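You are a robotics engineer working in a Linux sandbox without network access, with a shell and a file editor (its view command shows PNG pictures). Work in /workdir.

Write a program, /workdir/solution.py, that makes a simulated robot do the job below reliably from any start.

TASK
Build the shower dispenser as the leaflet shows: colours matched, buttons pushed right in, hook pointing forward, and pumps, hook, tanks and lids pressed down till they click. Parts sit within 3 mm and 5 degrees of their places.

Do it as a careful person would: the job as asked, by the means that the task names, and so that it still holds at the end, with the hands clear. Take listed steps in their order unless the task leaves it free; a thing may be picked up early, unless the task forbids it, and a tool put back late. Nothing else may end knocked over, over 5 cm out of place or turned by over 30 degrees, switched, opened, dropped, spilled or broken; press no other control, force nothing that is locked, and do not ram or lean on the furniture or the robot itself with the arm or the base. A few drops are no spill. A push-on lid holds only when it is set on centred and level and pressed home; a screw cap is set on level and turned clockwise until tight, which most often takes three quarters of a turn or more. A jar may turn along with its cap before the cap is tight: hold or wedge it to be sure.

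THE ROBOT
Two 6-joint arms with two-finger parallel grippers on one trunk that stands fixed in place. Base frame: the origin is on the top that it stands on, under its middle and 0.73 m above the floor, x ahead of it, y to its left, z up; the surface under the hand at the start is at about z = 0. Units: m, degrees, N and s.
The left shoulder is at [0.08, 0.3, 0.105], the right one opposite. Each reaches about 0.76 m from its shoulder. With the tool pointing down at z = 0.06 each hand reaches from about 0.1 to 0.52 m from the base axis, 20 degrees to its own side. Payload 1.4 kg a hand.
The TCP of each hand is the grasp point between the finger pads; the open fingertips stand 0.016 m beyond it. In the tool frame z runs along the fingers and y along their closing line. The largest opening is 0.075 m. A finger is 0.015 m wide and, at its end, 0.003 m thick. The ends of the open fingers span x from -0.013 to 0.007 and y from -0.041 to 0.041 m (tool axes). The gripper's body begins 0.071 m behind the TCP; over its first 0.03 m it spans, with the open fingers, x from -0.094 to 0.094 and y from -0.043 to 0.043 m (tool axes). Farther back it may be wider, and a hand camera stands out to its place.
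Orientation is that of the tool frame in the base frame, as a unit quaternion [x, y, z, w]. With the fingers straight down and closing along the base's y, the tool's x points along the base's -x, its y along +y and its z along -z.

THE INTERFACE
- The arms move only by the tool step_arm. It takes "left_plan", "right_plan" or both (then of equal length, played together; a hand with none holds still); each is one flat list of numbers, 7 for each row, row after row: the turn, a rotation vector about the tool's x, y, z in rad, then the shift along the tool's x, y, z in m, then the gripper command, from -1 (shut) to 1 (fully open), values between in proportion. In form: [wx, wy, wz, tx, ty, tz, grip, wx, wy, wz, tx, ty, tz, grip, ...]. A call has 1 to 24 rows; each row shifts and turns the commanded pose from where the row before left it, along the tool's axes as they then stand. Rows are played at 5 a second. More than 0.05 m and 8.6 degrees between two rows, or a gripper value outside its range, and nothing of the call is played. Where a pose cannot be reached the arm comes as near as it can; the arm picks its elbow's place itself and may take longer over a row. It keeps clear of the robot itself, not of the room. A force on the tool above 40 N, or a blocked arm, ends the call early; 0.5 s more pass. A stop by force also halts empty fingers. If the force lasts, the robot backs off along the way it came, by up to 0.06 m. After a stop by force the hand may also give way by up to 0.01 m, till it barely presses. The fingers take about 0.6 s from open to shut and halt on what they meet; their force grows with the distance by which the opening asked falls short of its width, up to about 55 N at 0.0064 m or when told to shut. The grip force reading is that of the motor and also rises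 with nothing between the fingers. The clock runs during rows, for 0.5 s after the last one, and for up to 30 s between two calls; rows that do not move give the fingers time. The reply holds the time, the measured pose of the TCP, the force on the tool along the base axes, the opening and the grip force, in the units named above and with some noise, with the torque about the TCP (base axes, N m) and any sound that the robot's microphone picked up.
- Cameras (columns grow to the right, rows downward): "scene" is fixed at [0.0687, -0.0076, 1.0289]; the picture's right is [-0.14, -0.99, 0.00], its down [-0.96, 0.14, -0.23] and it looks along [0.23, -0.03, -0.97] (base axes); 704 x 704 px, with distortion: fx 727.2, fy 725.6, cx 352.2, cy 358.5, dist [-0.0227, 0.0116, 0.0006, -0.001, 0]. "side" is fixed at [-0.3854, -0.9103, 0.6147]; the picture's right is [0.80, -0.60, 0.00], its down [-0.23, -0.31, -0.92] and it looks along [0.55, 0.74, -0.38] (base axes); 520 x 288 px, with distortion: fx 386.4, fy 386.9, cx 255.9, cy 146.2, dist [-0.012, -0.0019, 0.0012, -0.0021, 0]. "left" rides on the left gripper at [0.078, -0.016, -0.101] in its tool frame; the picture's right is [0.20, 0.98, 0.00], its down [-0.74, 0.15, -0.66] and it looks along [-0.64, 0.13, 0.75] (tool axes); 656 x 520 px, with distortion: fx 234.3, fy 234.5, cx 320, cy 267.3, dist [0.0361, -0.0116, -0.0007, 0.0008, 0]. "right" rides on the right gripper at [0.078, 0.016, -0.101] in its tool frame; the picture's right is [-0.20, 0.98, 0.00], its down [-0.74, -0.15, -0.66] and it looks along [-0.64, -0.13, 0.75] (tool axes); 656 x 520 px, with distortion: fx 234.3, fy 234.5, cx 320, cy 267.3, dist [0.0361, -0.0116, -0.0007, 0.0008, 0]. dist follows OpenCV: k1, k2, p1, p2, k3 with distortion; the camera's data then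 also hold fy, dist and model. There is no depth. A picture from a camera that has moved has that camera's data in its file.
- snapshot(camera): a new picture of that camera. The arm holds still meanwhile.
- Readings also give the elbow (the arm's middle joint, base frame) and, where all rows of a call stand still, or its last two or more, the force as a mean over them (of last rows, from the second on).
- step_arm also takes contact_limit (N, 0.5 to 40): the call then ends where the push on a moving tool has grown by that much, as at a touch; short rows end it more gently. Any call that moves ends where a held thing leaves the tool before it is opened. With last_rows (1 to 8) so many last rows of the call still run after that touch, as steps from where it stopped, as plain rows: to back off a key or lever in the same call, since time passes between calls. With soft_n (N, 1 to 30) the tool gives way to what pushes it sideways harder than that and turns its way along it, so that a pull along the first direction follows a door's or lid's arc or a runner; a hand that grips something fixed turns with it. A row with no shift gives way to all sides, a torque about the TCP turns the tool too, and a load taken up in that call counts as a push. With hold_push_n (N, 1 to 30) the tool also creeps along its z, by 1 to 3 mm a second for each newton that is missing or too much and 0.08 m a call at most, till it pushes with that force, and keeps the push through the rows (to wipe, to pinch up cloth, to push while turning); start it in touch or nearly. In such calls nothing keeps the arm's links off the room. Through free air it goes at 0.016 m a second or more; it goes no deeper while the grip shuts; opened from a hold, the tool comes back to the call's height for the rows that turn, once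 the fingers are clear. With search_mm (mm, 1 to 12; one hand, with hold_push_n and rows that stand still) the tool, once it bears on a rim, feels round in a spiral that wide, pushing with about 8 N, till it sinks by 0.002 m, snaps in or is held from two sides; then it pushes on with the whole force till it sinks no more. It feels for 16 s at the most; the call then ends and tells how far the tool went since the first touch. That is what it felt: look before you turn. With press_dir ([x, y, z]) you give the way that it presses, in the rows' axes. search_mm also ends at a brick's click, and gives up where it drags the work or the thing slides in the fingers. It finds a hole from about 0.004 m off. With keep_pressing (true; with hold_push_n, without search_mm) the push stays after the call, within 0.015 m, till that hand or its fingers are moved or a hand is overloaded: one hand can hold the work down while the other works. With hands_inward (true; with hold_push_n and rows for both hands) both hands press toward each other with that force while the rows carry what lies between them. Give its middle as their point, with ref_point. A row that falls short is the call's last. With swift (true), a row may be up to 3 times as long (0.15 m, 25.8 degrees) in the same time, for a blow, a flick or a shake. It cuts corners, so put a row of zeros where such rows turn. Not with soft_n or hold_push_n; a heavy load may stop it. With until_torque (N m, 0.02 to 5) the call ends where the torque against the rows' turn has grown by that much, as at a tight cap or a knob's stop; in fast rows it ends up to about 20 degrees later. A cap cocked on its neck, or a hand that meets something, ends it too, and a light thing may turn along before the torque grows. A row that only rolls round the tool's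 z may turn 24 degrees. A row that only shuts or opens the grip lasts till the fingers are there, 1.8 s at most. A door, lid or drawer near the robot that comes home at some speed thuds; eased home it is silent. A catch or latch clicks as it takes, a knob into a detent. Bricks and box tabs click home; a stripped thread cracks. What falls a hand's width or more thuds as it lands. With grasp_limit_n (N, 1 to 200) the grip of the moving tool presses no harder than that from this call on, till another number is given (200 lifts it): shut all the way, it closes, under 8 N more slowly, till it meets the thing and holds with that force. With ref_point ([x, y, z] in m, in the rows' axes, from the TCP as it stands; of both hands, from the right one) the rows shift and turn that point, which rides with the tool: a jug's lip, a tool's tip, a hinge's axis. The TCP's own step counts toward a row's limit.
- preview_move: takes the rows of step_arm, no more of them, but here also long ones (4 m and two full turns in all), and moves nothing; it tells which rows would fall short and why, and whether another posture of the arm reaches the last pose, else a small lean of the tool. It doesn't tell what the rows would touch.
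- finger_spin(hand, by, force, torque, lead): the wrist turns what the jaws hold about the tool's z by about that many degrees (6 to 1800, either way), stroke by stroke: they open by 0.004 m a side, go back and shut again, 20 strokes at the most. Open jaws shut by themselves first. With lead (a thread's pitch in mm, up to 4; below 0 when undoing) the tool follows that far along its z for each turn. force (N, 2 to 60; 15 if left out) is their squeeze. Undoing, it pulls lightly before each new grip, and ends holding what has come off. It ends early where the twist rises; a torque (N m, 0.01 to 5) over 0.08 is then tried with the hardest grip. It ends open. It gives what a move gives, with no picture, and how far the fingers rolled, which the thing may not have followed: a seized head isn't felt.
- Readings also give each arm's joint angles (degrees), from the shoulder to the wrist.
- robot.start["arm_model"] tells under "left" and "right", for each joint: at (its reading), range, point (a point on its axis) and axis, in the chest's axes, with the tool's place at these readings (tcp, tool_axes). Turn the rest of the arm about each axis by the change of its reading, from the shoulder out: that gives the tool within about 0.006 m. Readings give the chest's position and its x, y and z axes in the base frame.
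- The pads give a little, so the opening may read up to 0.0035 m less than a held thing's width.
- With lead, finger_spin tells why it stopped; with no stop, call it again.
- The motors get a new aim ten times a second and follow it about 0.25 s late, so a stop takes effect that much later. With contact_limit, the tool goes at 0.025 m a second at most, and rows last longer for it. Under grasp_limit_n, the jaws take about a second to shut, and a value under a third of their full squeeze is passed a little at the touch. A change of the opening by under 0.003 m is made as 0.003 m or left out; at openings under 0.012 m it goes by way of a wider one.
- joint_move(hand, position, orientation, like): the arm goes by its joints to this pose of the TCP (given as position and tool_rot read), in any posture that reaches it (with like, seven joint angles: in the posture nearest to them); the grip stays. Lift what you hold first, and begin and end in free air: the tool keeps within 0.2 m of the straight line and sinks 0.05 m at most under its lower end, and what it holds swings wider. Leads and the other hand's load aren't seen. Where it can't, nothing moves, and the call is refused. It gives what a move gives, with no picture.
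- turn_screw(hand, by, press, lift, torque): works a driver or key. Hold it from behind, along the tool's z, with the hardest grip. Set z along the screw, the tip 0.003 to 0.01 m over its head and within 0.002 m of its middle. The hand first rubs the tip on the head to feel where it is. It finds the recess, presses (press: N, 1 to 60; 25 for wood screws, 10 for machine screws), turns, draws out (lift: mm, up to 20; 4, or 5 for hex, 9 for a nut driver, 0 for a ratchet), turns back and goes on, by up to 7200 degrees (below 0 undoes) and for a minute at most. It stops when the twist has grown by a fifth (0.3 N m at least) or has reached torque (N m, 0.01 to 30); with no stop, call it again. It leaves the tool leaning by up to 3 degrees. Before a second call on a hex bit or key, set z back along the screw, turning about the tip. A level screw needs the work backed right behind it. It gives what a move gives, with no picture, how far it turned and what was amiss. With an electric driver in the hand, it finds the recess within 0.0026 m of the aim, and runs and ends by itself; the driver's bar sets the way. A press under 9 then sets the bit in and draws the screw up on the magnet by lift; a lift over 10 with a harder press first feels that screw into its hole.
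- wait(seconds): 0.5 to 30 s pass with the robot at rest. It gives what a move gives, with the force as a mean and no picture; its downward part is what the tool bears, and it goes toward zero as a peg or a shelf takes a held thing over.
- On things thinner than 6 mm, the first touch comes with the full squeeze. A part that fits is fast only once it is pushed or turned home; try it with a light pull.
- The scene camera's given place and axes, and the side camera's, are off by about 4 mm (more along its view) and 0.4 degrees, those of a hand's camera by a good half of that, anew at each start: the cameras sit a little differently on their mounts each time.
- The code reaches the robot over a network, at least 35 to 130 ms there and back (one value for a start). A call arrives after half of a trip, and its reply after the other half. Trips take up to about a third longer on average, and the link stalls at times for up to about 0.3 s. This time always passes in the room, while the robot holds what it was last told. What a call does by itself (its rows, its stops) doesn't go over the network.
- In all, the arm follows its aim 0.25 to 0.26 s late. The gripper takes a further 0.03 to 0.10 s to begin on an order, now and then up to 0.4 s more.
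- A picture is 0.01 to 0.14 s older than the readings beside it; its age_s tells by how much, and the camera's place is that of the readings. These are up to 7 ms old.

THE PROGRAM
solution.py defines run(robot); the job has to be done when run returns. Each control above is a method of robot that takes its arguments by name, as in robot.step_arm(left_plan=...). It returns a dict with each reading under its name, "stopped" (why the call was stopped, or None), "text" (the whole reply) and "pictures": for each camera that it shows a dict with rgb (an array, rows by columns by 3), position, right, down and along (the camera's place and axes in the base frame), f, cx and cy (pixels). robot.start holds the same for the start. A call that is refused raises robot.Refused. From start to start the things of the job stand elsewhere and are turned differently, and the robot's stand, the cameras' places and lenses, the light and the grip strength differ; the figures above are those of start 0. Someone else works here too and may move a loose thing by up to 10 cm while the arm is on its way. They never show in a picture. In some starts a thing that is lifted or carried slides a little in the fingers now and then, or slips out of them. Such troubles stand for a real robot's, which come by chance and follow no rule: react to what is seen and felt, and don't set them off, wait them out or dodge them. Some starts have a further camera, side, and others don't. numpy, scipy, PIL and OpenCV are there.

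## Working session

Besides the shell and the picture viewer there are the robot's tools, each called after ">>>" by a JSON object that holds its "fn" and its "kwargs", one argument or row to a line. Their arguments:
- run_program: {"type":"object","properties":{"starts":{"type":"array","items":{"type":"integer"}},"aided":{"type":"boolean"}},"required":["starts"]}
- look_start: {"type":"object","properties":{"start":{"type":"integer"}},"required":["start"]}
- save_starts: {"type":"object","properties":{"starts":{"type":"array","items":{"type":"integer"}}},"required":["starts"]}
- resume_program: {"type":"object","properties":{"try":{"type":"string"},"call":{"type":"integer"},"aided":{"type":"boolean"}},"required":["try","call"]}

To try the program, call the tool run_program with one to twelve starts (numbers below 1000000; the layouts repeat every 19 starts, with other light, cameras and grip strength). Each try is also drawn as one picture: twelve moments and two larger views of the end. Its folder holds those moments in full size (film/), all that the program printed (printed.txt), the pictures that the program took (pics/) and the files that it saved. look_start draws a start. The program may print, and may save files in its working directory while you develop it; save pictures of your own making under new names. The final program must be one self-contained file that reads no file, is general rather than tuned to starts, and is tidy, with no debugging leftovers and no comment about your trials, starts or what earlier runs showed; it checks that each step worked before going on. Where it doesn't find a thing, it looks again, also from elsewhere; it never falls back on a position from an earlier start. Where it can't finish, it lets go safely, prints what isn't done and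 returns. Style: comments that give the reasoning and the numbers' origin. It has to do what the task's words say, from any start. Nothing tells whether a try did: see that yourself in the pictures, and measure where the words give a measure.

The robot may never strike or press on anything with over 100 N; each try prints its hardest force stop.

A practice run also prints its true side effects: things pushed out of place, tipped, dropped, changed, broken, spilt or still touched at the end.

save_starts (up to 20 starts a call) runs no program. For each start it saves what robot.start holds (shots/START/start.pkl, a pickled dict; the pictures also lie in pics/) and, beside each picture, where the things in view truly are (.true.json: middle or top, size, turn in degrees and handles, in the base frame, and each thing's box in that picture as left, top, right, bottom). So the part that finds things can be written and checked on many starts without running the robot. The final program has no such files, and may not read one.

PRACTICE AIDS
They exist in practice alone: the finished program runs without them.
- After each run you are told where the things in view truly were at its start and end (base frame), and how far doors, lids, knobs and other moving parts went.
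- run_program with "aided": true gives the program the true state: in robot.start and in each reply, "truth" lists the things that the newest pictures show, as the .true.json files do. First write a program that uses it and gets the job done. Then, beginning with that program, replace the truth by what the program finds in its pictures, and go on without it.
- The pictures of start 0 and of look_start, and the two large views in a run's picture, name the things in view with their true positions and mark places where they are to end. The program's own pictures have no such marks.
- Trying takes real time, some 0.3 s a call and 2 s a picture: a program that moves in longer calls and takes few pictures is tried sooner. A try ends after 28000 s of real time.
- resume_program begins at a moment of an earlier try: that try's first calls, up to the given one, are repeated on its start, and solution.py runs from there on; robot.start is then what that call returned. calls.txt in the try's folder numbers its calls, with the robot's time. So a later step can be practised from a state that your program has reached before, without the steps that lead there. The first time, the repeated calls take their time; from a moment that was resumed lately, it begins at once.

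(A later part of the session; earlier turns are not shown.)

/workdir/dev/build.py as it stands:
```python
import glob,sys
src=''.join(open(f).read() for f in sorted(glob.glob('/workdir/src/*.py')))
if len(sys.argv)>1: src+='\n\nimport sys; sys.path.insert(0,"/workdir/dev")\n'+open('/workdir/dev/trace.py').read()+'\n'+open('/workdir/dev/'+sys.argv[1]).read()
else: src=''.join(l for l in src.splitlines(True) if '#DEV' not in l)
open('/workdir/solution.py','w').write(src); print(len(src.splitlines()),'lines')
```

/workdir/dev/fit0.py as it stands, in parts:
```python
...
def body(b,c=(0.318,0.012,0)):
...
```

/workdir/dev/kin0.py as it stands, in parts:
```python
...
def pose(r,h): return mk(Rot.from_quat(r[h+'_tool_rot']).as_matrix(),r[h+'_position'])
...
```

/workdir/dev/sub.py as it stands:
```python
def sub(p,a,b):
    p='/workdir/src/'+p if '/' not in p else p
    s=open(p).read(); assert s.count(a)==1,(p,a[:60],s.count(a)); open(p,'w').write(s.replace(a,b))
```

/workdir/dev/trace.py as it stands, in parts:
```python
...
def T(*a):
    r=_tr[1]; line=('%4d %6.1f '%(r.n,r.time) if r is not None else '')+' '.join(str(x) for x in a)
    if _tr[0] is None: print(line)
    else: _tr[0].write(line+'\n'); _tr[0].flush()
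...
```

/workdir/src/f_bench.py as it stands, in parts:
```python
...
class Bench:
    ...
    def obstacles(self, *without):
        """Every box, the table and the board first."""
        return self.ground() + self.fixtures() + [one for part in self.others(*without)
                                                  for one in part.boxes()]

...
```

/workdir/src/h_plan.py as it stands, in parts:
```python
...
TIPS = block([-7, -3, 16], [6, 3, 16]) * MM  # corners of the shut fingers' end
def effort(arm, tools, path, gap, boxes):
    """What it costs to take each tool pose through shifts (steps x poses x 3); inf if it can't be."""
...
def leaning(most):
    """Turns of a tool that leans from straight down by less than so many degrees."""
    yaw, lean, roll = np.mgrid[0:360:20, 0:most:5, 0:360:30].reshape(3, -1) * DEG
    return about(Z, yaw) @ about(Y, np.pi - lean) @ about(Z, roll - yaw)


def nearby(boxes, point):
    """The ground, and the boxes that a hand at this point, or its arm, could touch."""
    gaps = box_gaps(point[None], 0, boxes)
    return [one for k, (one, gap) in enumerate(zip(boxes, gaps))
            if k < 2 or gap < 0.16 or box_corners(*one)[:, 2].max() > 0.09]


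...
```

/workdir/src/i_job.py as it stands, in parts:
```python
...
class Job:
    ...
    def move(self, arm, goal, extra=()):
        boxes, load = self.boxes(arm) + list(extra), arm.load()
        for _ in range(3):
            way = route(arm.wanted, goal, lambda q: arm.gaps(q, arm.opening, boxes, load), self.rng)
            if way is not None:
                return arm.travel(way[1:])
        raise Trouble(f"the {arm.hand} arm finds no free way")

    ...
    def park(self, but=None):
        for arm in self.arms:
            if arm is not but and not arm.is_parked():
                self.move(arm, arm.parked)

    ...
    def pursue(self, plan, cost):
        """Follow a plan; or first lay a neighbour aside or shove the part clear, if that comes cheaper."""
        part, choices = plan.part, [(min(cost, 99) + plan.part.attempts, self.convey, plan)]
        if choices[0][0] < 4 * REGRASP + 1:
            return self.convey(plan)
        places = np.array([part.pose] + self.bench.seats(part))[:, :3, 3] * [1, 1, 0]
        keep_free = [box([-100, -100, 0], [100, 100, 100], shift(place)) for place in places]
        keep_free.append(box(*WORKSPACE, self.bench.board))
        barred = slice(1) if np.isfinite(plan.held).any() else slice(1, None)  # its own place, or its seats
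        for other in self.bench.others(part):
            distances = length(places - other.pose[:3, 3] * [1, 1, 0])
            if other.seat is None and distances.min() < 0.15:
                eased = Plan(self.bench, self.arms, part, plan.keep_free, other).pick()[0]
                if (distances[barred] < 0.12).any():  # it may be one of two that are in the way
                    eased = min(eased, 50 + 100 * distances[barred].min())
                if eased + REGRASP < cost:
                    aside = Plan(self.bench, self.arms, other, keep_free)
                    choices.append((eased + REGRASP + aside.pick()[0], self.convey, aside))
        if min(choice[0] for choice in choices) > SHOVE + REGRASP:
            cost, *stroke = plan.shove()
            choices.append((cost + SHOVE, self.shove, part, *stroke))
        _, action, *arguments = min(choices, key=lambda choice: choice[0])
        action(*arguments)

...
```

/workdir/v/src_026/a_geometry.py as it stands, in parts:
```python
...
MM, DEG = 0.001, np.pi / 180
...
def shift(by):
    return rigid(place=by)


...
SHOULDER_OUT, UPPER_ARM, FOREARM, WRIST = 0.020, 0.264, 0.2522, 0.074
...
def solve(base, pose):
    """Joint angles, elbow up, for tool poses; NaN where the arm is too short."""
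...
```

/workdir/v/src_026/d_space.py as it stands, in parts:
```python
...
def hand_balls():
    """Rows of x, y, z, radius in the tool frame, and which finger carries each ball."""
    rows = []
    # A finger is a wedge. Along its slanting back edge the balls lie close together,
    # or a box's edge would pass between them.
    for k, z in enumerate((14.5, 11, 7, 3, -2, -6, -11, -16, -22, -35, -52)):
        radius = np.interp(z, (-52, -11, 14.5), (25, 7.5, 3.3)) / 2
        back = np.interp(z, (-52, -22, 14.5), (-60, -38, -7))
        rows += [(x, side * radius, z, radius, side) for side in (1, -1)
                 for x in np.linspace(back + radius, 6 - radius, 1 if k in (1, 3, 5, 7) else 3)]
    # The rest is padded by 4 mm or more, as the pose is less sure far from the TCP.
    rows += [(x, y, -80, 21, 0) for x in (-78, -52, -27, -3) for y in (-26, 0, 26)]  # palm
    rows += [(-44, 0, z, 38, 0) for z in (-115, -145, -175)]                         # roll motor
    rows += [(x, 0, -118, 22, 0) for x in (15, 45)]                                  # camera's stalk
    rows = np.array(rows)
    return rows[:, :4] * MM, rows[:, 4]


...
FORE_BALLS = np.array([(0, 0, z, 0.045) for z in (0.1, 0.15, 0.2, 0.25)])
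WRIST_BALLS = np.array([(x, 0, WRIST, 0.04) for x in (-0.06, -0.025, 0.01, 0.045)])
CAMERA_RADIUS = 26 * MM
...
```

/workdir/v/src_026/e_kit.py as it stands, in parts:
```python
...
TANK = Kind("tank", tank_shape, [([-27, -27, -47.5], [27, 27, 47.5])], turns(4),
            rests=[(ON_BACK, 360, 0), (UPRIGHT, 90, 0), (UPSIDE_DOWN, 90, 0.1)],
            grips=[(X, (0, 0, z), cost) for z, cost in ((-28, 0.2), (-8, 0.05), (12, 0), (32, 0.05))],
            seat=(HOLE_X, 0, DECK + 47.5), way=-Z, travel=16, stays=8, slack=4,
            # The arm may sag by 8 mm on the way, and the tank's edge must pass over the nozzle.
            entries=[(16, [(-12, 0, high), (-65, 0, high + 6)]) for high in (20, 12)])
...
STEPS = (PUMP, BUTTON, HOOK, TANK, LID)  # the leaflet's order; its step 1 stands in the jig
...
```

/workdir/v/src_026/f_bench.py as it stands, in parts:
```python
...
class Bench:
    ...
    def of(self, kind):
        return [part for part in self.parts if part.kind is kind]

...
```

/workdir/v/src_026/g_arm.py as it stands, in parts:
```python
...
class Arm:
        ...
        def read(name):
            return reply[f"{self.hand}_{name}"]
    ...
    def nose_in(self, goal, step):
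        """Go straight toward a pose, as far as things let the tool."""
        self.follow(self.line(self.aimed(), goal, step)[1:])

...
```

```bash
cd /workdir/dev; python3 - <<'E'
from sub import sub
sub('d_space.py','(-60, -38, -7))','(-69, -38, -7))')
sub('d_space.py','(x, 0, WRIST, 0.04) for','(x, 0, WRIST, 0.046) for')
sub('i_job.py','distances.min() < 0.15:','distances.min() < 0.22:')
E
python3 -c "
from load import *
print([(k.name,len(k.grasps)) for k in STEPS])"; cd ..; git stash list 2>/dev/null | head -1; cd dev; python3 - <<'E'
import glob
src=''.join(open(f).read() for f in sorted(glob.glob('/workdir/v/src_026/*.py'))); g={}
import sys,types; m=types.ModuleType('old'); sys.modules['old']=m; exec(src,m.__dict__); print([(k.name,len(k.grasps)) for k in m.STEPS])
E
./tr.sh 027_start1016 | grep -B8 -A6 "TROUBLE" | cut -c1-170; cat x5.py; cat x10.py
```

```text
[('pump', 42), ('button', 144), ('hook', 214), ('tank', 127), ('lid', 72)]
[('pump', 42), ('button', 144), ('hook', 214), ('tank', 127), ('lid', 72)]
131 TEXT heard: snap
131 bear 31 [-3.38 -0.4 -5.74] F [-0.6 -0.4 29] lag 5.4
133 glide [0.71 1.21 2.02] F [-1.1 1.9 -3]
133 HOME pump true [7 77 55] tilt 0 yaw -156.0, est-true [0.5 -0 -0]
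133 ADVANCE ['pump']
136 pick pump [169 259 12] up[-1 -0 0] cost 5.9 left lean 5 w46 true [168 258 12] tilt 90 yaw -43.0, est-true [1.2 1 -0.2]
136 pick pump [169 259 12] up[-1 -0 0] cost 5.9 left lean 5 w46 true [168 258 12] tilt 90 yaw -43.0, est-true [1.2 1 -0.2]
139 pick pump [168 259 12] up[-1 -0 0] cost inf left lean 90 w24 true [168 258 12] tilt 90 yaw -43.0, est-true [0.4 1 -0.3]
139 TROUBLE there is no way to take the pump 
139 ADVANCE ['pump']
142 pick pump [168 259 12] up[-1 -0 0] cost inf left lean 90 w24 true [168 258 12] tilt 90 yaw -43.0, est-true [0.4 1 -0.3]
142 unblock pump inf
142 pick pump [168 259 12] up[-1 -0 0] cost inf left lean 90 w24 true [168 258 12] tilt 90 yaw -43.0, est-true [0.4 1 -0.3]
142 pick pump [168 259 12] up[-1 -0 0] cost 3.8 left lean 20 w24 true [168 258 12] tilt 90 yaw -43.0, est-true [0.4 1 -0.3]
142 pick pink tank [95 294 58] up[-0 -0.01 1] cost 0.8 left lean 30 w54 true [94 293 60] tilt 0 yaw -90.0, est-true [1.1 0.6 -1.6]
class Cap(BaseException): pass
def _cap(s,*a):
    if s.robot.time>2900: raise Cap()
wrap(Job,'attempt',before=_cap)
def run(robot):
    R=Rec(robot); _tr[:]=[open('trace.txt','w'),R]; job=_job[0]=Job(R); t0=time.time()
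    T('START',time.strftime('%H:%M:%S'))
    try: job.work(); T('DONE')
    except BaseException: T(traceback.format_exc()); print('failed',traceback.format_exc().splitlines()[-1])
    try: job.finish(); job.picture('scene')
    except BaseException: T(traceback.format_exc())
    T('END real %.0f cpu %.0f'%(time.time()-t0,time.process_time()))
exec(open('/workdir/dev/x5.py').read().replace('2900','3300'))
# dev only: let go of held parts on the way, to try the recovery
_dice=[None]; _dropped=[]
_follow=Arm.follow
def _travel(s,waypoints,_old=Arm.travel):
    if _dice[0] is None: _dice[0]=np.random.default_rng(int(s.robot.start['pictures']['scene']['rgb'].sum()))
    d=_dice[0]
    if s.part is None or len(_dropped)>=5 or s.part in _dropped or d.random()>0.27: return _old(s,waypoints)
    def follow(path):
        del s.follow
        _follow(s,path[:max(1,int(len(path)*min(1,d.uniform(0.05,1.25))))]); _dropped.append(s.part)
        T('DROP',s.part.name,pstr(s.tool()@inverse(s.grasp)))
        s.set_fingers(s.width+0.012); s.set_fingers(0); s.give_up('was stopped (the held thing left the tool)')
    s.follow=follow; _old(s,waypoints)
Arm.travel=_travel
```

```bash
cd /workdir/dev; cat > x12.py <<'E'
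exec(open('/workdir/dev/x5.py').read().replace('2900','2600'))
# dev only: tip the body onto its jig's lip, to try the recovery
_tipped=[]
def _advance(s,waiting,_old=Job.advance):
    home=[p for p in s.bench.of(TANK) if p.home]
    if home and not _tipped and int(s.robot.start['pictures']['scene']['rgb'].sum())%3==0:
        _tipped.append(1); t=home[0]; way=s.bench.body[:3,0]; spot=t.pose[:3,3]-0.027*way+0.032*Z
        tools=leaning(75); tools=tools[(tools[:,:3,2]@way>0.7)&(abs(tools[:,2,1])<0.3)]; tools=shift(spot)@tools@shift(-TIPS.mean(0))
        path=np.linspace(-0.03,0.05,5)[:,None,None]*way+np.zeros((len(tools),3))
        c,arm=min(((effort(a,tools,path,0,nearby(s.bench.obstacles(t),spot)),a) for a in s.arms),key=lambda x:x[0].min())
        T('TIP',arm.hand,c.min())
        if np.isfinite(c.min()):
            tool=tools[c.argmin()]; s.park(but=arm); arm.opening=0; s.move(arm,arm.solve(shift(-0.03*way)@tool))
            arm.nose_in(shift(0.05*way)@tool,3*MM); arm.nose_in(shift(-0.03*way)@tool,3*MM)
    return _old(s,waiting)
Job.advance=_advance
E
python3 build.py x12.py; python3 lint.py | tail -5; rm -rf ../v/src_028; cp -r ../src ../v/src_028
```

```text
2448 lines
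unused local arm in boxes
unused local self in hover
unused local self in report
unused attr debug
long lines 0 of 2350
```

>>> {"fn": "run_program", "kwargs": {
  "starts": [1100,1101,1102,1103,1104,1105,1106,1107,1108,1109,1110,1111],
  "aided": true
}}

```text
start 1100: the program ran to its end; ended at 1698 s after 714 calls; force stops 0; side effects: none; picture: runs/028_start1100/film.png
truly, at the start (base frame, m): blue push button middle [0.226, -0.283, 0.023], turned -72.0 degrees; pink push button middle [0.237, 0.205, 0.023], turned -90.0 degrees; green push button middle [0.204, 0.301, 0.023], turned 19.0 degrees; pump unit middle [0.432, 0.121, 0.024], turned -31.0 degrees; blue shampoo tank middle [0.377, -0.165, 0.039], turned 81.0 degrees; blue tank lid middle [0.356, 0.353, 0.021], turned 18.0 degrees; pump unit middle [0.293, 0.193, 0.024], turned 159.0 degrees; pink conditioner tank middle [0.441, 0.307, 0.039], turned 19.0 degrees; pink tank lid middle [0.431, -0.303, 0.021], turned -150.0 degrees; pump unit middle [0.452, -0.141, 0.024], turned -14.0 degrees; green body wash tank middle [0.441, 0.191, 0.039], turned -12.0 degrees; green tank lid middle [0.342, -0.275, 0.021], turned -147.0 degrees; flannel hook middle [0.234, -0.165, 0.036], turned -90.0 degrees; small yellow t-shirt middle [0.407, 0.529, 0.028], its own corners (two of the hem, then the upper outer ends) [[0.344, 0.547, 0.002], [0.373, 0.46, 0.002], [0.403, 0.433, 0.001], [0.363, 0.611, 0.001]], the middle of its top edge [0.507, 0.508, 0.002], 20% lying open; brown work board middle [0.322, 0.025, 0.01], turned -90.0 degrees; dispenser body middle [0.318, 0.012, 0.057], turned -90.0 degrees
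truly, at the end (base frame, m): blue push button middle [0.281, 0.089, 0.037], turned 90.0 degrees; pink push button middle [0.281, 0.025, 0.037], turned -90.0 degrees; green push button middle [0.281, -0.038, 0.037], turned -90.0 degrees; pump unit middle [0.326, 0.025, 0.055], turned 174.0 degrees; blue shampoo tank middle [0.326, 0.089, 0.11], turned 90.0 degrees; blue tank lid middle [0.326, 0.089, 0.16], turned 179.0 degrees; pump unit middle [0.326, 0.089, 0.055], turned -151.0 degrees; pink conditioner tank middle [0.326, 0.025, 0.11], turned 180.0 degrees; pink tank lid middle [0.326, 0.025, 0.16], turned -91.0 degrees; pump unit middle [0.326, -0.039, 0.055], turned -166.0 degrees; green body wash tank middle [0.326, -0.039, 0.11], turned -90.0 degrees; green tank lid middle [0.326, -0.039, 0.16], turned 1.0 degrees; flannel hook middle [0.31, -0.085, 0.062], turned -90.0 degrees
Setback: the right arm was stopped (stopped in row 8 (right hand): the held thing left the tool; the commanded pose is now the measured one).
Setback: the green tank has shifted in the fingers.
All parts are in their places.

start 1101: the program ran to its end; ended at 1687 s after 722 calls; force stops 0; side effects: none; picture: runs/028_start1101/film.png
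truly, at the start (base frame, m): blue push button middle [0.147, -0.228, 0.023], turned 138.0 degrees; pink push button middle [0.206, 0.229, 0.023], turned 164.0 degrees; green push button middle [0.15, 0.329, 0.023], turned -23.0 degrees; pump unit middle [0.434, 0.247, 0.012], turned 0.0 degrees; blue shampoo tank middle [0.355, -0.114, 0.039], turned 136.0 degrees; blue tank lid middle [0.272, 0.38, 0.021], turned -90.0 degrees; pump unit middle [0.34, 0.149, 0.024], turned -162.0 degrees; pink conditioner tank middle [0.355, 0.318, 0.039], turned -22.0 degrees; pink tank lid middle [0.393, -0.239, 0.021], turned 128.0 degrees; pump unit middle [0.427, -0.171, 0.017], turned -26.0 degrees; green body wash tank middle [0.323, 0.224, 0.039], turned -36.0 degrees; green tank lid middle [0.263, -0.272, 0.021], turned -92.0 degrees; flannel hook middle [0.228, -0.125, 0.02], turned -122.0 degrees; dispenser leaflet middle [0.542, 0.075, 0.133], turned -90.0 degrees; dispenser body middle [0.268, 0.062, 0.057], turned -90.0 degrees; brown work board middle [0.272, 0.075, 0.01], turned -90.0 degrees
truly, at the end (base frame, m): blue push button middle [0.23, 0.138, 0.037], turned -90.0 degrees; pink push button middle [0.23, 0.074, 0.037], turned 90.0 degrees; green push button middle [0.23, 0.01, 0.037], turned 90.0 degrees; pump unit middle [0.275, 0.139, 0.055], turned -82.0 degrees; blue shampoo tank middle [0.275, 0.139, 0.11], turned 90.0 degrees; blue tank lid middle [0.275, 0.139, 0.16], turned 91.0 degrees; pump unit middle [0.275, 0.075, 0.055], turned 176.0 degrees; pink conditioner tank middle [0.275, 0.075, 0.11], turned -179.0 degrees; pink tank lid middle [0.275, 0.075, 0.16], turned 1.0 degrees; pump unit middle [0.275, 0.011, 0.055], turned 173.0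 degrees; green body wash tank middle [0.275, 0.011, 0.11], turned -90.0 degrees; green tank lid middle [0.275, 0.011, 0.16], turned 180.0 degrees; flannel hook middle [0.259, -0.036, 0.062], turned -90.0 degrees; small yellow t-shirt middle [0.357, 0.579, 0.028], its own corners (two of the hem, then the upper outer ends) [[0.294, 0.597, 0.002], [0.323, 0.51, 0.002], [0.353, 0.483, 0.001], [0.313, 0.661, 0.001]], the middle of its top edge [0.457, 0.558, 0.002], 20% lying open
All parts are in their places.

start 1102: the program ran to its end; ended at 1491 s after 667 calls; force stops 0; side effects: none; picture: runs/028_start1102/film.png
truly, at the start (base frame, m): blue push button middle [0.257, -0.278, 0.023], turned 70.0 degrees; pink push button middle [0.255, 0.2, 0.023], turned 135.0 degrees; green push button middle [0.196, 0.261, 0.023], turned 82.0 degrees; pump unit middle [0.488, 0.269, 0.012], turned 53.0 degrees; blue shampoo tank middle [0.366, -0.174, 0.039], turned 85.0 degrees; blue tank lid middle [0.31, 0.34, 0.021], turned -80.0 degrees; pump unit middle [0.336, 0.217, 0.024], turned 64.0 degrees; pink conditioner tank middle [0.412, 0.305, 0.06], turned -90.0 degrees; pink tank lid middle [0.448, -0.261, 0.021], turned -148.0 degrees; pump unit middle [0.356, -0.303, 0.024], turned 158.0 degrees; green body wash tank middle [0.408, 0.168, 0.039], turned 168.0 degrees; green tank lid middle [0.322, -0.25, 0.021], turned -90.0 degrees; flannel hook middle [0.242, -0.149, 0.02], turned -110.0 degrees; small yellow t-shirt middle [0.407, 0.529, 0.028], its own corners (two of the hem, then the upper outer ends) [[0.344, 0.547, 0.002], [0.373, 0.46, 0.002], [0.403, 0.433, 0.001], [0.363, 0.611, 0.001]], the middle of its top edge [0.507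, 0.508, 0.002], 20% lying open; brown work board middle [0.322, 0.025, 0.01], turned -90.0 degrees; dispenser body middle [0.318, 0.012, 0.057], turned -90.0 degrees
truly, at the end (base frame, m): blue push button middle [0.281, 0.09, 0.045], turned -90.0 degrees; pink push button middle [0.281, 0.026, 0.045], turned 90.0 degrees; green push button middle [0.281, -0.038, 0.045], turned 90.0 degrees; pump unit middle [0.327, 0.025, 0.058], turned 171.0 degrees; blue shampoo tank middle [0.333, 0.089, 0.112], turned 89.0 degrees; blue tank lid middle [0.338, 0.089, 0.163], turned 90.0 degrees; pump unit middle [0.327, -0.039, 0.058], turned -174.0 degrees; pink conditioner tank middle [0.333, 0.025, 0.112], turned -90.0 degrees; pink tank lid middle [0.338, 0.025, 0.163], turned -91.0 degrees; pump unit middle [0.328, 0.089, 0.058], turned 166.0 degrees; green body wash tank middle [0.333, -0.039, 0.112], turned -90.0 degrees; green tank lid middle [0.338, -0.039, 0.163], turned -90.0 degrees; flannel hook middle [0.312, -0.085, 0.066], turned -90.0 degrees
Setback: the fingers did not close on the blue lid.
All parts are in their places.

start 1103: the program ran to its end; ended at 1489 s after 664 calls; force stops 0; side effects: none; picture: runs/028_start1103/film.png
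truly, at the start (base frame, m): blue push button middle [0.226, -0.324, 0.023], turned -95.0 degrees; pink push button middle [0.218, 0.113, 0.023], turned -90.0 degrees; green push button middle [0.252, 0.262, 0.023], turned -32.0 degrees; pump unit middle [0.415, -0.134, 0.024], turned -130.0 degrees; blue shampoo tank middle [0.42, -0.199, 0.039], turned -2.0 degrees; blue tank lid middle [0.322, 0.28, 0.021], turned -90.0 degrees; pump unit middle [0.406, -0.08, 0.024], turned -160.0 degrees; pink conditioner tank middle [0.455, 0.279, 0.039], turned -35.0 degrees; pink tank lid middle [0.352, -0.407, 0.016], turned -162.0 degrees; pump unit middle [0.488, -0.26, 0.012], turned 54.0 degrees; green body wash tank middle [0.393, 0.173, 0.039], turned 174.0 degrees; green tank lid middle [0.308, -0.319, 0.021], turned 180.0 degrees; flannel hook middle [0.277, -0.196, 0.02], turned -80.0 degrees; small yellow t-shirt middle [0.407, 0.479, 0.028], its own corners (two of the hem, then the upper outer ends) [[0.344, 0.497, 0.002], [0.373, 0.41, 0.002], [0.403, 0.383, 0.001], [0.363, 0.561, 0.001]], the middle of its top edge [0.507, 0.458, 0.002], 20% lying open; dispenser body middle [0.318, -0.038, 0.057], turned -90.0 degrees; brown work board middle [0.322, -0.025, 0.01], turned -90.0 degrees
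truly, at the end (base frame, m): blue push button middle [0.28, 0.038, 0.037], turned 90.0 degrees; pink push button middle [0.28, -0.025, 0.037], turned -90.0 degrees; green push button middle [0.28, -0.089, 0.037], turned -90.0 degrees; pump unit middle [0.325, -0.089, 0.055], turned 177.0 degrees; blue shampoo tank middle [0.325, 0.039, 0.11], turned 90.0 degrees; blue tank lid middle [0.325, 0.039, 0.16], turned 89.0 degrees; pump unit middle [0.325, 0.039, 0.055], turned -138.0 degrees; pink conditioner tank middle [0.325, -0.025, 0.11], turned -90.0 degrees; pink tank lid middle [0.325, -0.025, 0.16], turned 1.0 degrees; pump unit middle [0.325, -0.025, 0.055], turned 15.0 degrees; green body wash tank middle [0.325, -0.089, 0.11], turned -89.0 degrees; green tank lid middle [0.325, -0.089, 0.16], turned 0.0 degrees; flannel hook middle [0.309, -0.135, 0.062], turned -90.0 degrees
All parts are in their places.

start 1104: the program ran to its end; ended at 1381 s after 609 calls; force stops 0; side effects: none; picture: runs/028_start1104/film.png
truly, at the start (base frame, m): blue push button middle [0.274, -0.345, 0.019], turned 6.0 degrees; pink push button middle [0.234, 0.187, 0.023], turned -90.0 degrees; green push button middle [0.237, 0.285, 0.023], turned -90.0 degrees; pump unit middle [0.293, 0.221, 0.024], turned -171.0 degrees; blue shampoo tank middle [0.432, -0.167, 0.039], turned -2.0 degrees; blue tank lid middle [0.322, 0.33, 0.021], turned -90.0 degrees; pump unit middle [0.333, 0.265, 0.024], turned -88.0 degrees; pink conditioner tank middle [0.448, 0.263, 0.039], turned -11.0 degrees; pink tank lid middle [0.412, -0.275, 0.021], turned -90.0 degrees; pump unit middle [0.426, -0.351, 0.017], turned -142.0 degrees; green body wash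 tank middle [0.412, 0.158, 0.039], turned -44.0 degrees; green tank lid middle [0.325, -0.235, 0.021], turned 149.0 degrees; flannel hook middle [0.254, -0.186, 0.02], turned -158.0 degrees; small yellow t-shirt middle [0.407, 0.529, 0.028], its own corners (two of the hem, then the upper outer ends) [[0.344, 0.547, 0.002], [0.373, 0.46, 0.002], [0.403, 0.433, 0.001], [0.363, 0.611, 0.001]], the middle of its top edge [0.507, 0.508, 0.002], 20% lying open; brown work board middle [0.322, 0.025, 0.01], turned -90.0 degrees; dispenser body middle [0.318, 0.012, 0.057], turned -90.0 degrees
truly, at the end (base frame, m): blue push button middle [0.28, 0.089, 0.037], turned 90.0 degrees; pink push button middle [0.28, 0.026, 0.037], turned -90.0 degrees; green push button middle [0.281, -0.038, 0.037], turned -90.0 degrees; pump unit middle [0.326, 0.025, 0.055], turned -174.0 degrees; blue shampoo tank middle [0.326, 0.089, 0.11], turned 90.0 degrees; blue tank lid middle [0.326, 0.089, 0.16], turned 90.0 degrees; pump unit middle [0.326, -0.039, 0.055], turned -179.0 degrees; pink conditioner tank middle [0.326, 0.025, 0.11], turned -90.0 degrees; pink tank lid middle [0.326, 0.025, 0.16], turned 0.0 degrees; pump unit middle [0.326, 0.089, 0.055], turned -171.0 degrees; green body wash tank middle [0.326, -0.039, 0.11], turned -90.0 degrees; green tank lid middle [0.326, -0.039, 0.16], turned 180.0 degrees; flannel hook middle [0.31, -0.085, 0.062], turned -90.0 degrees
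Setback: the blue tank is not where it was.
All parts are in their places.

start 1105: the program ran to its end; ended at 1749 s after 762 calls; force stops 0; side effects: none; picture: runs/028_start1105/film.png
truly, at the start (base frame, m): blue push button middle [0.226, -0.241, 0.023], turned -123.0 degrees; pink push button middle [0.277, 0.244, 0.023], turned 51.0 degrees; green push button middle [0.198, 0.365, 0.023], turned -33.0 degrees; pump unit middle [0.45, 0.158, 0.024], turned 148.0 degrees; blue shampoo tank middle [0.412, -0.125, 0.06], turned -90.0 degrees; blue tank lid middle [0.305, 0.404, 0.021], turned 13.0 degrees; pump unit middle [0.477, 0.294, 0.017], turned 23.0 degrees; pink conditioner tank middle [0.445, 0.368, 0.039], turned 40.0 degrees; pink tank lid middle [0.451, -0.293, 0.018], turned 179.0 degrees; pump unit middle [0.347, -0.276, 0.024], turned 133.0 degrees; green body wash tank middle [0.369, 0.285, 0.039], turned 175.0 degrees; green tank lid middle [0.335, -0.153, 0.021], turned -134.0 degrees; flannel hook middle [0.235, -0.136, 0.02], turned 91.0 degrees; dispenser body middle [0.318, 0.062, 0.057], turned -90.0 degrees; brown work board middle [0.322, 0.075, 0.01], turned -90.0 degrees; small yellow t-shirt middle [0.407, 0.579, 0.028], its own corners (two of the hem, then the upper outer ends) [[0.344, 0.597, 0.002], [0.373, 0.51, 0.002], [0.403, 0.483, 0.001], [0.363, 0.661, 0.001]], the middle of its top edge [0.507, 0.558, 0.002], 20% lying open
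truly, at the end (base frame, m): blue push button middle [0.281, 0.139, 0.037], turned -90.0 degrees; pink push button middle [0.281, 0.075, 0.037], turned 90.0 degrees; green push button middle [0.281, 0.011, 0.037], turned 90.0 degrees; pump unit middle [0.326, 0.011, 0.055], turned 177.0 degrees; blue shampoo tank middle [0.326, 0.139, 0.11], turned -180.0 degrees; blue tank lid middle [0.326, 0.139, 0.16], turned -180.0 degrees; pump unit middle [0.326, 0.075, 0.055], turned 133.0 degrees; pink conditioner tank middle [0.326, 0.075, 0.11], turned -90.0 degrees; pink tank lid middle [0.326, 0.075, 0.16], turned 180.0 degrees; pump unit middle [0.326, 0.139, 0.055], turned -155.0 degrees; green body wash tank middle [0.326, 0.011, 0.11], turned -90.0 degrees; green tank lid middle [0.326, 0.011, 0.16], turned -90.0 degrees; flannel hook middle [0.31, -0.035, 0.062], turned -90.0 degrees
All parts are in their places.

start 1106: the program ran to its end; ended at 1387 s after 612 calls; force stops 0; side effects: none; picture: runs/028_start1106/film.png
truly, at the start (base frame, m): blue push button middle [0.237, -0.235, 0.023], turned -90.0 degrees; pink push button middle [0.237, 0.148, 0.023], turned 145.0 degrees; green push button middle [0.223, 0.231, 0.023], turned 12.0 degrees; pump unit middle [0.343, 0.172, 0.024], turned -130.0 degrees; blue shampoo tank middle [0.412, -0.175, 0.06], turned -90.0 degrees; blue tank lid middle [0.322, 0.33, 0.021], turned -90.0 degrees; pump unit middle [0.472, 0.328, 0.018], turned 26.0 degrees; pink conditioner tank middle [0.406, 0.328, 0.039], turned -82.0 degrees; pink tank lid middle [0.439, -0.302, 0.021], turned -179.0 degrees; pump unit middle [0.462, -0.115, 0.024], turned -93.0 degrees; green body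 wash tank middle [0.446, 0.207, 0.039], turned 9.0 degrees; green tank lid middle [0.33, -0.272, 0.021], turned -78.0 degrees; flannel hook middle [0.267, -0.168, 0.02], turned -72.0 degrees; small yellow t-shirt middle [0.407, 0.529, 0.028], its own corners (two of the hem, then the upper outer ends) [[0.344, 0.547, 0.002], [0.373, 0.46, 0.002], [0.403, 0.433, 0.001], [0.363, 0.611, 0.001]], the middle of its top edge [0.507, 0.508, 0.002], 20% lying open; brown work board middle [0.322, 0.025, 0.01], turned -90.0 degrees; dispenser body middle [0.318, 0.012, 0.057], turned -90.0 degrees
truly, at the end (base frame, m): blue push button middle [0.28, 0.089, 0.037], turned -90.0 degrees; pink push button middle [0.28, 0.025, 0.037], turned 90.0 degrees; green push button middle [0.28, -0.039, 0.037], turned -90.0 degrees; pump unit middle [0.325, -0.039, 0.055], turned -157.0 degrees; blue shampoo tank middle [0.325, 0.089, 0.11], turned -90.0 degrees; blue tank lid middle [0.325, 0.089, 0.16], turned 91.0 degrees; pump unit middle [0.325, 0.025, 0.055], turned -171.0 degrees; pink conditioner tank middle [0.325, 0.025, 0.11], turned -180.0 degrees; pink tank lid middle [0.325, 0.025, 0.16], turned -90.0 degrees; pump unit middle [0.325, 0.089, 0.055], turned -100.0 degrees; green body wash tank middle [0.325, -0.039, 0.11], turned -90.0 degrees; green tank lid middle [0.325, -0.039, 0.16], turned 0.0 degrees; flannel hook middle [0.309, -0.085, 0.062], turned -90.0 degrees
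All parts are in their places.

start 1107: the program ran to its end; ended at 1710 s after 813 calls; force stops 0; side effects: none; picture: runs/028_start1107/film.png
truly, at the start (base frame, m): blue push button middle [0.186, -0.42, 0.023], turned -8.0 degrees; pink push button middle [0.227, 0.078, 0.023], turned 151.0 degrees; green push button middle [0.237, 0.185, 0.023], turned -90.0 degrees; pump unit middle [0.474, 0.017, 0.018], turned 42.0 degrees; blue shampoo tank middle [0.401, -0.286, 0.039], turned -94.0 degrees; blue tank lid middle [0.309, 0.22, 0.021], turned 88.0 degrees; pump unit middle [0.438, -0.135, 0.024], turned -129.0 degrees; pink conditioner tank middle [0.434, 0.187, 0.039], turned -82.0 degrees; pink tank lid middle [0.398, -0.418, 0.021], turned 116.0 degrees; pump unit middle [0.322, -0.265, 0.035], turned -90.0 degrees; green body wash tank middle [0.412, 0.105, 0.06], turned -90.0 degrees; green tank lid middle [0.322, -0.35, 0.021], turned -90.0 degrees; flannel hook middle [0.276, -0.257, 0.02], turned 73.0 degrees; small yellow t-shirt middle [0.407, 0.429, 0.028], its own corners (two of the hem, then the upper outer ends) [[0.344, 0.447, 0.002], [0.373, 0.36, 0.002], [0.403, 0.333, 0.001], [0.363, 0.511, 0.001]], the middle of its top edge [0.507, 0.408, 0.002], 20% lying open; dispenser body middle [0.318, -0.088, 0.057], turned -90.0 degrees; brown work board middle [0.322, -0.075, 0.01], turned -90.0 degrees
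truly, at the end (base frame, m): blue push button middle [0.28, -0.011, 0.037], turned 90.0 degrees; pink push button middle [0.28, -0.076, 0.037], turned 90.0 degrees; green push button middle [0.28, -0.14, 0.037], turned -90.0 degrees; pump unit middle [0.325, -0.139, 0.055], turned -144.0 degrees; blue shampoo tank middle [0.325, -0.011, 0.11], turned -180.0 degrees; blue tank lid middle [0.325, -0.011, 0.16], turned 90.0 degrees; pump unit middle [0.325, -0.011, 0.055], turned -154.0 degrees; pink conditioner tank middle [0.325, -0.075, 0.11], turned 90.0 degrees; pink tank lid middle [0.325, -0.075, 0.16], turned -179.0 degrees; pump unit middle [0.325, -0.075, 0.055], turned 150.0 degrees; green body wash tank middle [0.325, -0.139, 0.11], turned -90.0 degrees; green tank lid middle [0.325, -0.139, 0.16], turned 90.0 degrees; flannel hook middle [0.309, -0.186, 0.062], turned -90.0 degrees
Setback: the left arm was stopped (out of reach).
Setback: the hook does not go into its seat.
All parts are in their places.

start 1108: the program ran to its end; ended at 1617 s after 725 calls; force stops 0; side effects: none; picture: runs/028_start1108/film.png
truly, at the start (base frame, m): blue push button middle [0.149, -0.266, 0.023], turned -117.0 degrees; pink push button middle [0.163, 0.201, 0.023], turned 29.0 degrees; green push button middle [0.163, 0.308, 0.023], turned -176.0 degrees; pump unit middle [0.355, -0.025, 0.024], turned -114.0 degrees; blue shampoo tank middle [0.321, -0.106, 0.039], turned 154.0 degrees; blue tank lid middle [0.238, 0.404, 0.021], turned 87.0 degrees; pump unit middle [0.273, 0.243, 0.024], turned 128.0 degrees; pink conditioner tank middle [0.344, 0.363, 0.039], turned 99.0 degrees; pink tank lid middle [0.359, -0.2, 0.021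], turned 93.0 degrees; pump unit middle [0.285, -0.284, 0.024], turned -157.0 degrees; green body wash tank middle [0.356, 0.21, 0.039], turned -70.0 degrees; green tank lid middle [0.272, -0.2, 0.021], turned -90.0 degrees; flannel hook middle [0.184, -0.115, 0.036], turned -90.0 degrees; dispenser leaflet middle [0.535, 0.166, 0.133], turned -90.0 degrees; brown work board middle [0.272, 0.075, 0.01], turned -90.0 degrees; dispenser body middle [0.268, 0.062, 0.057], turned -90.0 degrees
truly, at the end (base frame, m): blue push button middle [0.23, 0.14, 0.037], turned 90.0 degrees; pink push button middle [0.23, 0.075, 0.037], turned -90.0 degrees; green push button middle [0.23, 0.012, 0.037], turned 90.0 degrees; pump unit middle [0.275, 0.012, 0.055], turned -167.0 degrees; blue shampoo tank middle [0.275, 0.14, 0.11], turned 90.0 degrees; blue tank lid middle [0.275, 0.14, 0.16], turned -89.0 degrees; pump unit middle [0.275, 0.14, 0.055], turned 174.0 degrees; pink conditioner tank middle [0.275, 0.076, 0.11], turned 179.0 degrees; pink tank lid middle [0.275, 0.076, 0.16], turned 179.0 degrees; pump unit middle [0.275, 0.076, 0.055], turned -156.0 degrees; green body wash tank middle [0.275, 0.012, 0.11], turned 2.0 degrees; green tank lid middle [0.275, 0.012, 0.16], turned -178.0 degrees; flannel hook middle [0.26, -0.035, 0.062], turned -90.0 degrees; small yellow t-shirt middle [0.357, 0.579, 0.028], its own corners (two of the hem, then the upper outer ends) [[0.294, 0.597, 0.002], [0.323, 0.51, 0.002], [0.353, 0.483, 0.001], [0.313, 0.661, 0.001]], the middle of its top edge [0.457, 0.558, 0.002], 20% lying open
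Setback: the right arm was stopped (out of reach).
All parts are in their places.

start 1109: the program ran to its end; ended at 1580 s after 707 calls; force stops 0; side effects: none; picture: runs/028_start1109/film.png
truly, at the start (base frame, m): blue push button middle [0.218, -0.228, 0.023], turned 78.0 degrees; pink push button middle [0.224, 0.147, 0.023], turned 32.0 degrees; green push button middle [0.233, 0.264, 0.023], turned 169.0 degrees; pump unit middle [0.414, 0.294, 0.024], turned -14.0 degrees; blue shampoo tank middle [0.384, -0.152, 0.039], turned 161.0 degrees; blue tank lid middle [0.323, 0.344, 0.021], turned 140.0 degrees; pump unit middle [0.498, 0.352, 0.012], turned -127.0 degrees; pink conditioner tank middle [0.435, 0.224, 0.039], turned -68.0 degrees; pink tank lid middle [0.331, -0.238, 0.021], turned -111.0 degrees; pump unit middle [0.433, -0.291, 0.024], turned 158.0 degrees; green body wash tank middle [0.445, 0.142, 0.039], turned 118.0 degrees; green tank lid middle [0.296, -0.354, 0.016], turned -49.0 degrees; flannel hook middle [0.223, -0.16, 0.02], turned 35.0 degrees; small yellow t-shirt middle [0.407, 0.529, 0.028], its own corners (two of the hem, then the upper outer ends) [[0.344, 0.547, 0.002], [0.373, 0.46, 0.002], [0.403, 0.433, 0.001], [0.363, 0.611, 0.001]], the middle of its top edge [0.507, 0.508, 0.002], 20% lying open; brown work board middle [0.322, 0.025, 0.01], turned -90.0 degrees; dispenser body middle [0.318, 0.012, 0.057], turned -90.0 degrees
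truly, at the end (base frame, m): blue push button middle [0.281, 0.089, 0.045], turned -90.0 degrees; pink push button middle [0.281, 0.025, 0.045], turned 90.0 degrees; green push button middle [0.281, -0.039, 0.045], turned 90.0 degrees; pump unit middle [0.327, 0.089, 0.058], turned -170.0 degrees; blue shampoo tank middle [0.333, 0.089, 0.112], turned 90.0 degrees; blue tank lid middle [0.338, 0.089, 0.163], turned 90.0 degrees; pump unit middle [0.327, 0.025, 0.058], turned -59.0 degrees; pink conditioner tank middle [0.333, 0.025, 0.112], turned -90.0 degrees; pink tank lid middle [0.338, 0.025, 0.163], turned -90.0 degrees; pump unit middle [0.327, -0.039, 0.058], turned -152.0 degrees; green body wash tank middle [0.333, -0.039, 0.112], turned -90.0 degrees; green tank lid middle [0.338, -0.039, 0.163], turned 0.0 degrees; flannel hook middle [0.312, -0.085, 0.066], turned -90.0 degrees
All parts are in their places.

start 1110: the program ran to its end; ended at 1624 s after 751 calls; force stops 0; side effects: none; picture: runs/028_start1110/film.png
truly, at the start (base frame, m): blue push button middle [0.241, -0.373, 0.023], turned -62.0 degrees; pink push button middle [0.251, 0.079, 0.023], turned 75.0 degrees; green push button middle [0.237, 0.185, 0.023], turned -90.0 degrees; pump unit middle [0.55, 0.166, 0.012], turned 18.0 degrees; blue shampoo tank middle [0.341, -0.27, 0.039], turned -41.0 degrees; blue tank lid middle [0.312, 0.252, 0.021], turned -91.0 degrees; pump unit middle [0.453, 0.226, 0.024], turned 145.0 degrees; pink conditioner tank middle [0.387, 0.177, 0.039], turned -179.0 degrees; pink tank lid middle [0.383, -0.446, 0.017], turned 10.0 degrees; pump unit middle [0.432, -0.21, 0.024], turned 143.0 degrees; green body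 wash tank middle [0.406, 0.059, 0.039], turned -82.0 degrees; green tank lid middle [0.322, -0.35, 0.021], turned -90.0 degrees; flannel hook middle [0.215, -0.238, 0.02], turned -96.0 degrees; small yellow t-shirt middle [0.407, 0.429, 0.028], its own corners (two of the hem, then the upper outer ends) [[0.344, 0.447, 0.002], [0.373, 0.36, 0.002], [0.403, 0.333, 0.001], [0.363, 0.511, 0.001]], the middle of its top edge [0.507, 0.408, 0.002], 20% lying open; dispenser body middle [0.318, -0.088, 0.057], turned -90.0 degrees; brown work board middle [0.322, -0.075, 0.01], turned -90.0 degrees
truly, at the end (base frame, m): blue push button middle [0.28, -0.011, 0.037], turned -90.0 degrees; pink push button middle [0.28, -0.075, 0.037], turned 90.0 degrees; green push button middle [0.28, -0.138, 0.037], turned -90.0 degrees; pump unit middle [0.325, -0.139, 0.055], turned 69.0 degrees; blue shampoo tank middle [0.325, -0.011, 0.11], turned 90.0 degrees; blue tank lid middle [0.325, -0.011, 0.16], turned -1.0 degrees; pump unit middle [0.325, -0.011, 0.055], turned -163.0 degrees; pink conditioner tank middle [0.325, -0.075, 0.11], turned 179.0 degrees; pink tank lid middle [0.325, -0.075, 0.16], turned 179.0 degrees; pump unit middle [0.325, -0.075, 0.055], turned -175.0 degrees; green body wash tank middle [0.325, -0.139, 0.11], turned -89.0 degrees; green tank lid middle [0.325, -0.139, 0.16], turned -90.0 degrees; flannel hook middle [0.309, -0.185, 0.062], turned -90.0 degrees
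Setback: the right arm is held up.
All parts are in their places.

start 1111: the program ran to its end; ended at 1895 s after 810 calls; force stops 0; side effects: none; picture: runs/028_start1111/film.png
truly, at the start (base frame, m): blue push button middle [0.173, -0.226, 0.023], turned 159.0 degrees; pink push button middle [0.221, 0.253, 0.023], turned 29.0 degrees; green push button middle [0.172, 0.327, 0.023], turned 121.0 degrees; pump unit middle [0.34, 0.186, 0.024], turned -88.0 degrees; blue shampoo tank middle [0.381, -0.113, 0.039], turned 2.0 degrees; blue tank lid middle [0.272, 0.38, 0.021], turned -90.0 degrees; pump unit middle [0.436, 0.32, 0.012], turned -43.0 degrees; pink conditioner tank middle [0.362, 0.355, 0.06], turned -90.0 degrees; pink tank lid middle [0.37, -0.281, 0.021], turned -18.0 degrees; pump unit middle [0.307, -0.115, 0.024], turned 52.0 degrees; green body wash tank middle [0.288, 0.308, 0.039], turned 173.0 degrees; green tank lid middle [0.265, -0.255, 0.021], turned -5.0 degrees; flannel hook middle [0.19, -0.091, 0.02], turned -38.0 degrees; dispenser leaflet middle [0.545, 0.074, 0.133], turned -89.0 degrees; brown work board middle [0.272, 0.075, 0.01], turned -90.0 degrees; dispenser body middle [0.268, 0.062, 0.057], turned -90.0 degrees
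truly, at the end (base frame, m): blue push button middle [0.23, 0.138, 0.045], turned -90.0 degrees; pink push button middle [0.231, 0.074, 0.045], turned -90.0 degrees; green push button middle [0.231, 0.01, 0.045], turned -90.0 degrees; pump unit middle [0.277, 0.075, 0.058], turned -170.0 degrees; blue shampoo tank middle [0.282, 0.139, 0.112], turned 89.0 degrees; blue tank lid middle [0.288, 0.139, 0.163], turned 179.0 degrees; pump unit middle [0.277, 0.139, 0.058], turned -170.0 degrees; pink conditioner tank middle [0.283, 0.075, 0.112], turned -90.0 degrees; pink tank lid middle [0.288, 0.075, 0.163], turned 90.0 degrees; pump unit middle [0.277, 0.011, 0.058], turned -136.0 degrees; green body wash tank middle [0.283, 0.011, 0.112], turned -90.0 degrees; green tank lid middle [0.288, 0.011, 0.163], turned -90.0 degrees; flannel hook middle [0.262, -0.036, 0.066], turned -90.0 degrees; small yellow t-shirt middle [0.357, 0.579, 0.028], its own corners (two of the hem, then the upper outer ends) [[0.294, 0.597, 0.002], [0.323, 0.51, 0.002], [0.353, 0.483, 0.001], [0.313, 0.661, 0.001]], the middle of its top edge [0.457, 0.558, 0.002], 20% lying open
All parts are in their places.
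```

```bash
cd /workdir; ls; ls src dev | head -150; wc -l src/*; diff -r src v/src_028 && echo same
```

```text
dev
pics
runs
shots
solution.py
src
start0
v
dev:
__pycache__
bodyt.py
build.py
cal1.pkl
cal14.pkl
cal6.pkl
cam0.py
cams.pkl
cams2.pkl
cams3.pkl
coll.pkl
collp.pkl
colours.pkl
det.py
fit0.py
ghost.py
hands.py
hands2.py
hands3.py
hands_button.pkl
hands_hook.pkl
hands_lid.pkl
hands_pump.pkl
hands_tank.pkl
hookv.pkl
hshow.py
kin0.py
lids.pkl
lint.py
load.py
looks.py
mkhands.py
mklids.py
mkscenes.py
mkseats.py
mont.py
mounts.pkl
moved.py
pm.py
rec.py
replay.py
rob1.py
scenes.pkl
scenes.py
seats.pkl
seats.py
slides.py
stats.py
sub.py
t1.py
t10.py
t11.py
t12.py
t13.py
t14.py
t15.py
t16.py
t17.py
t18.py
t19.py
t2.py
t20.py
t21.py
t22.py
t23.py
t24.py
t25.py
t26.py
t27.py
t28.py
t29.py
t3.py
t30.py
t31.py
t32.py
t33.py
t34.py
t35.py
t36.py
t37.py
t38.py
t39.py
t4.py
t40.py
t41.py
t42.py
t43.py
t44.py
t45.py
t46.py
t47.py
t48.py
t49.py
t5.py
t50.py
t51.py
t52.py
t53.py
t54.py
t55.py
t56.py
t57.py
t58.py
t59.py
t5b.py
t6.py
t60.py
t61.py
t62.py
t63.py
t64.py
t65.py
t66.py
t67.py
t68.py
t69.py
t7.py
t70.py
t71.py
t72.py
t73.py
t74.py
t75.py
t76.py
t77.py
t78.py
t79.py
t8.py
t80.py
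t81.py
t82.py
t83.py
t84.py
t9.py
tr.sh
trace.py
x1.py
x10.py
x11.py
x12.py
x2.py
x3.py
x4.py
x5.py
x6.py
x7.py
x8.py
x9.py

   182 src/a_geometry.py
   206 src/b_shapes.py
   272 src/c_vision.py
   103 src/d_space.py
   126 src/e_kit.py
   325 src/f_bench.py
   245 src/g_arm.py
   264 src/h_plan.py
   627 src/i_job.py
  2350 total
same
```

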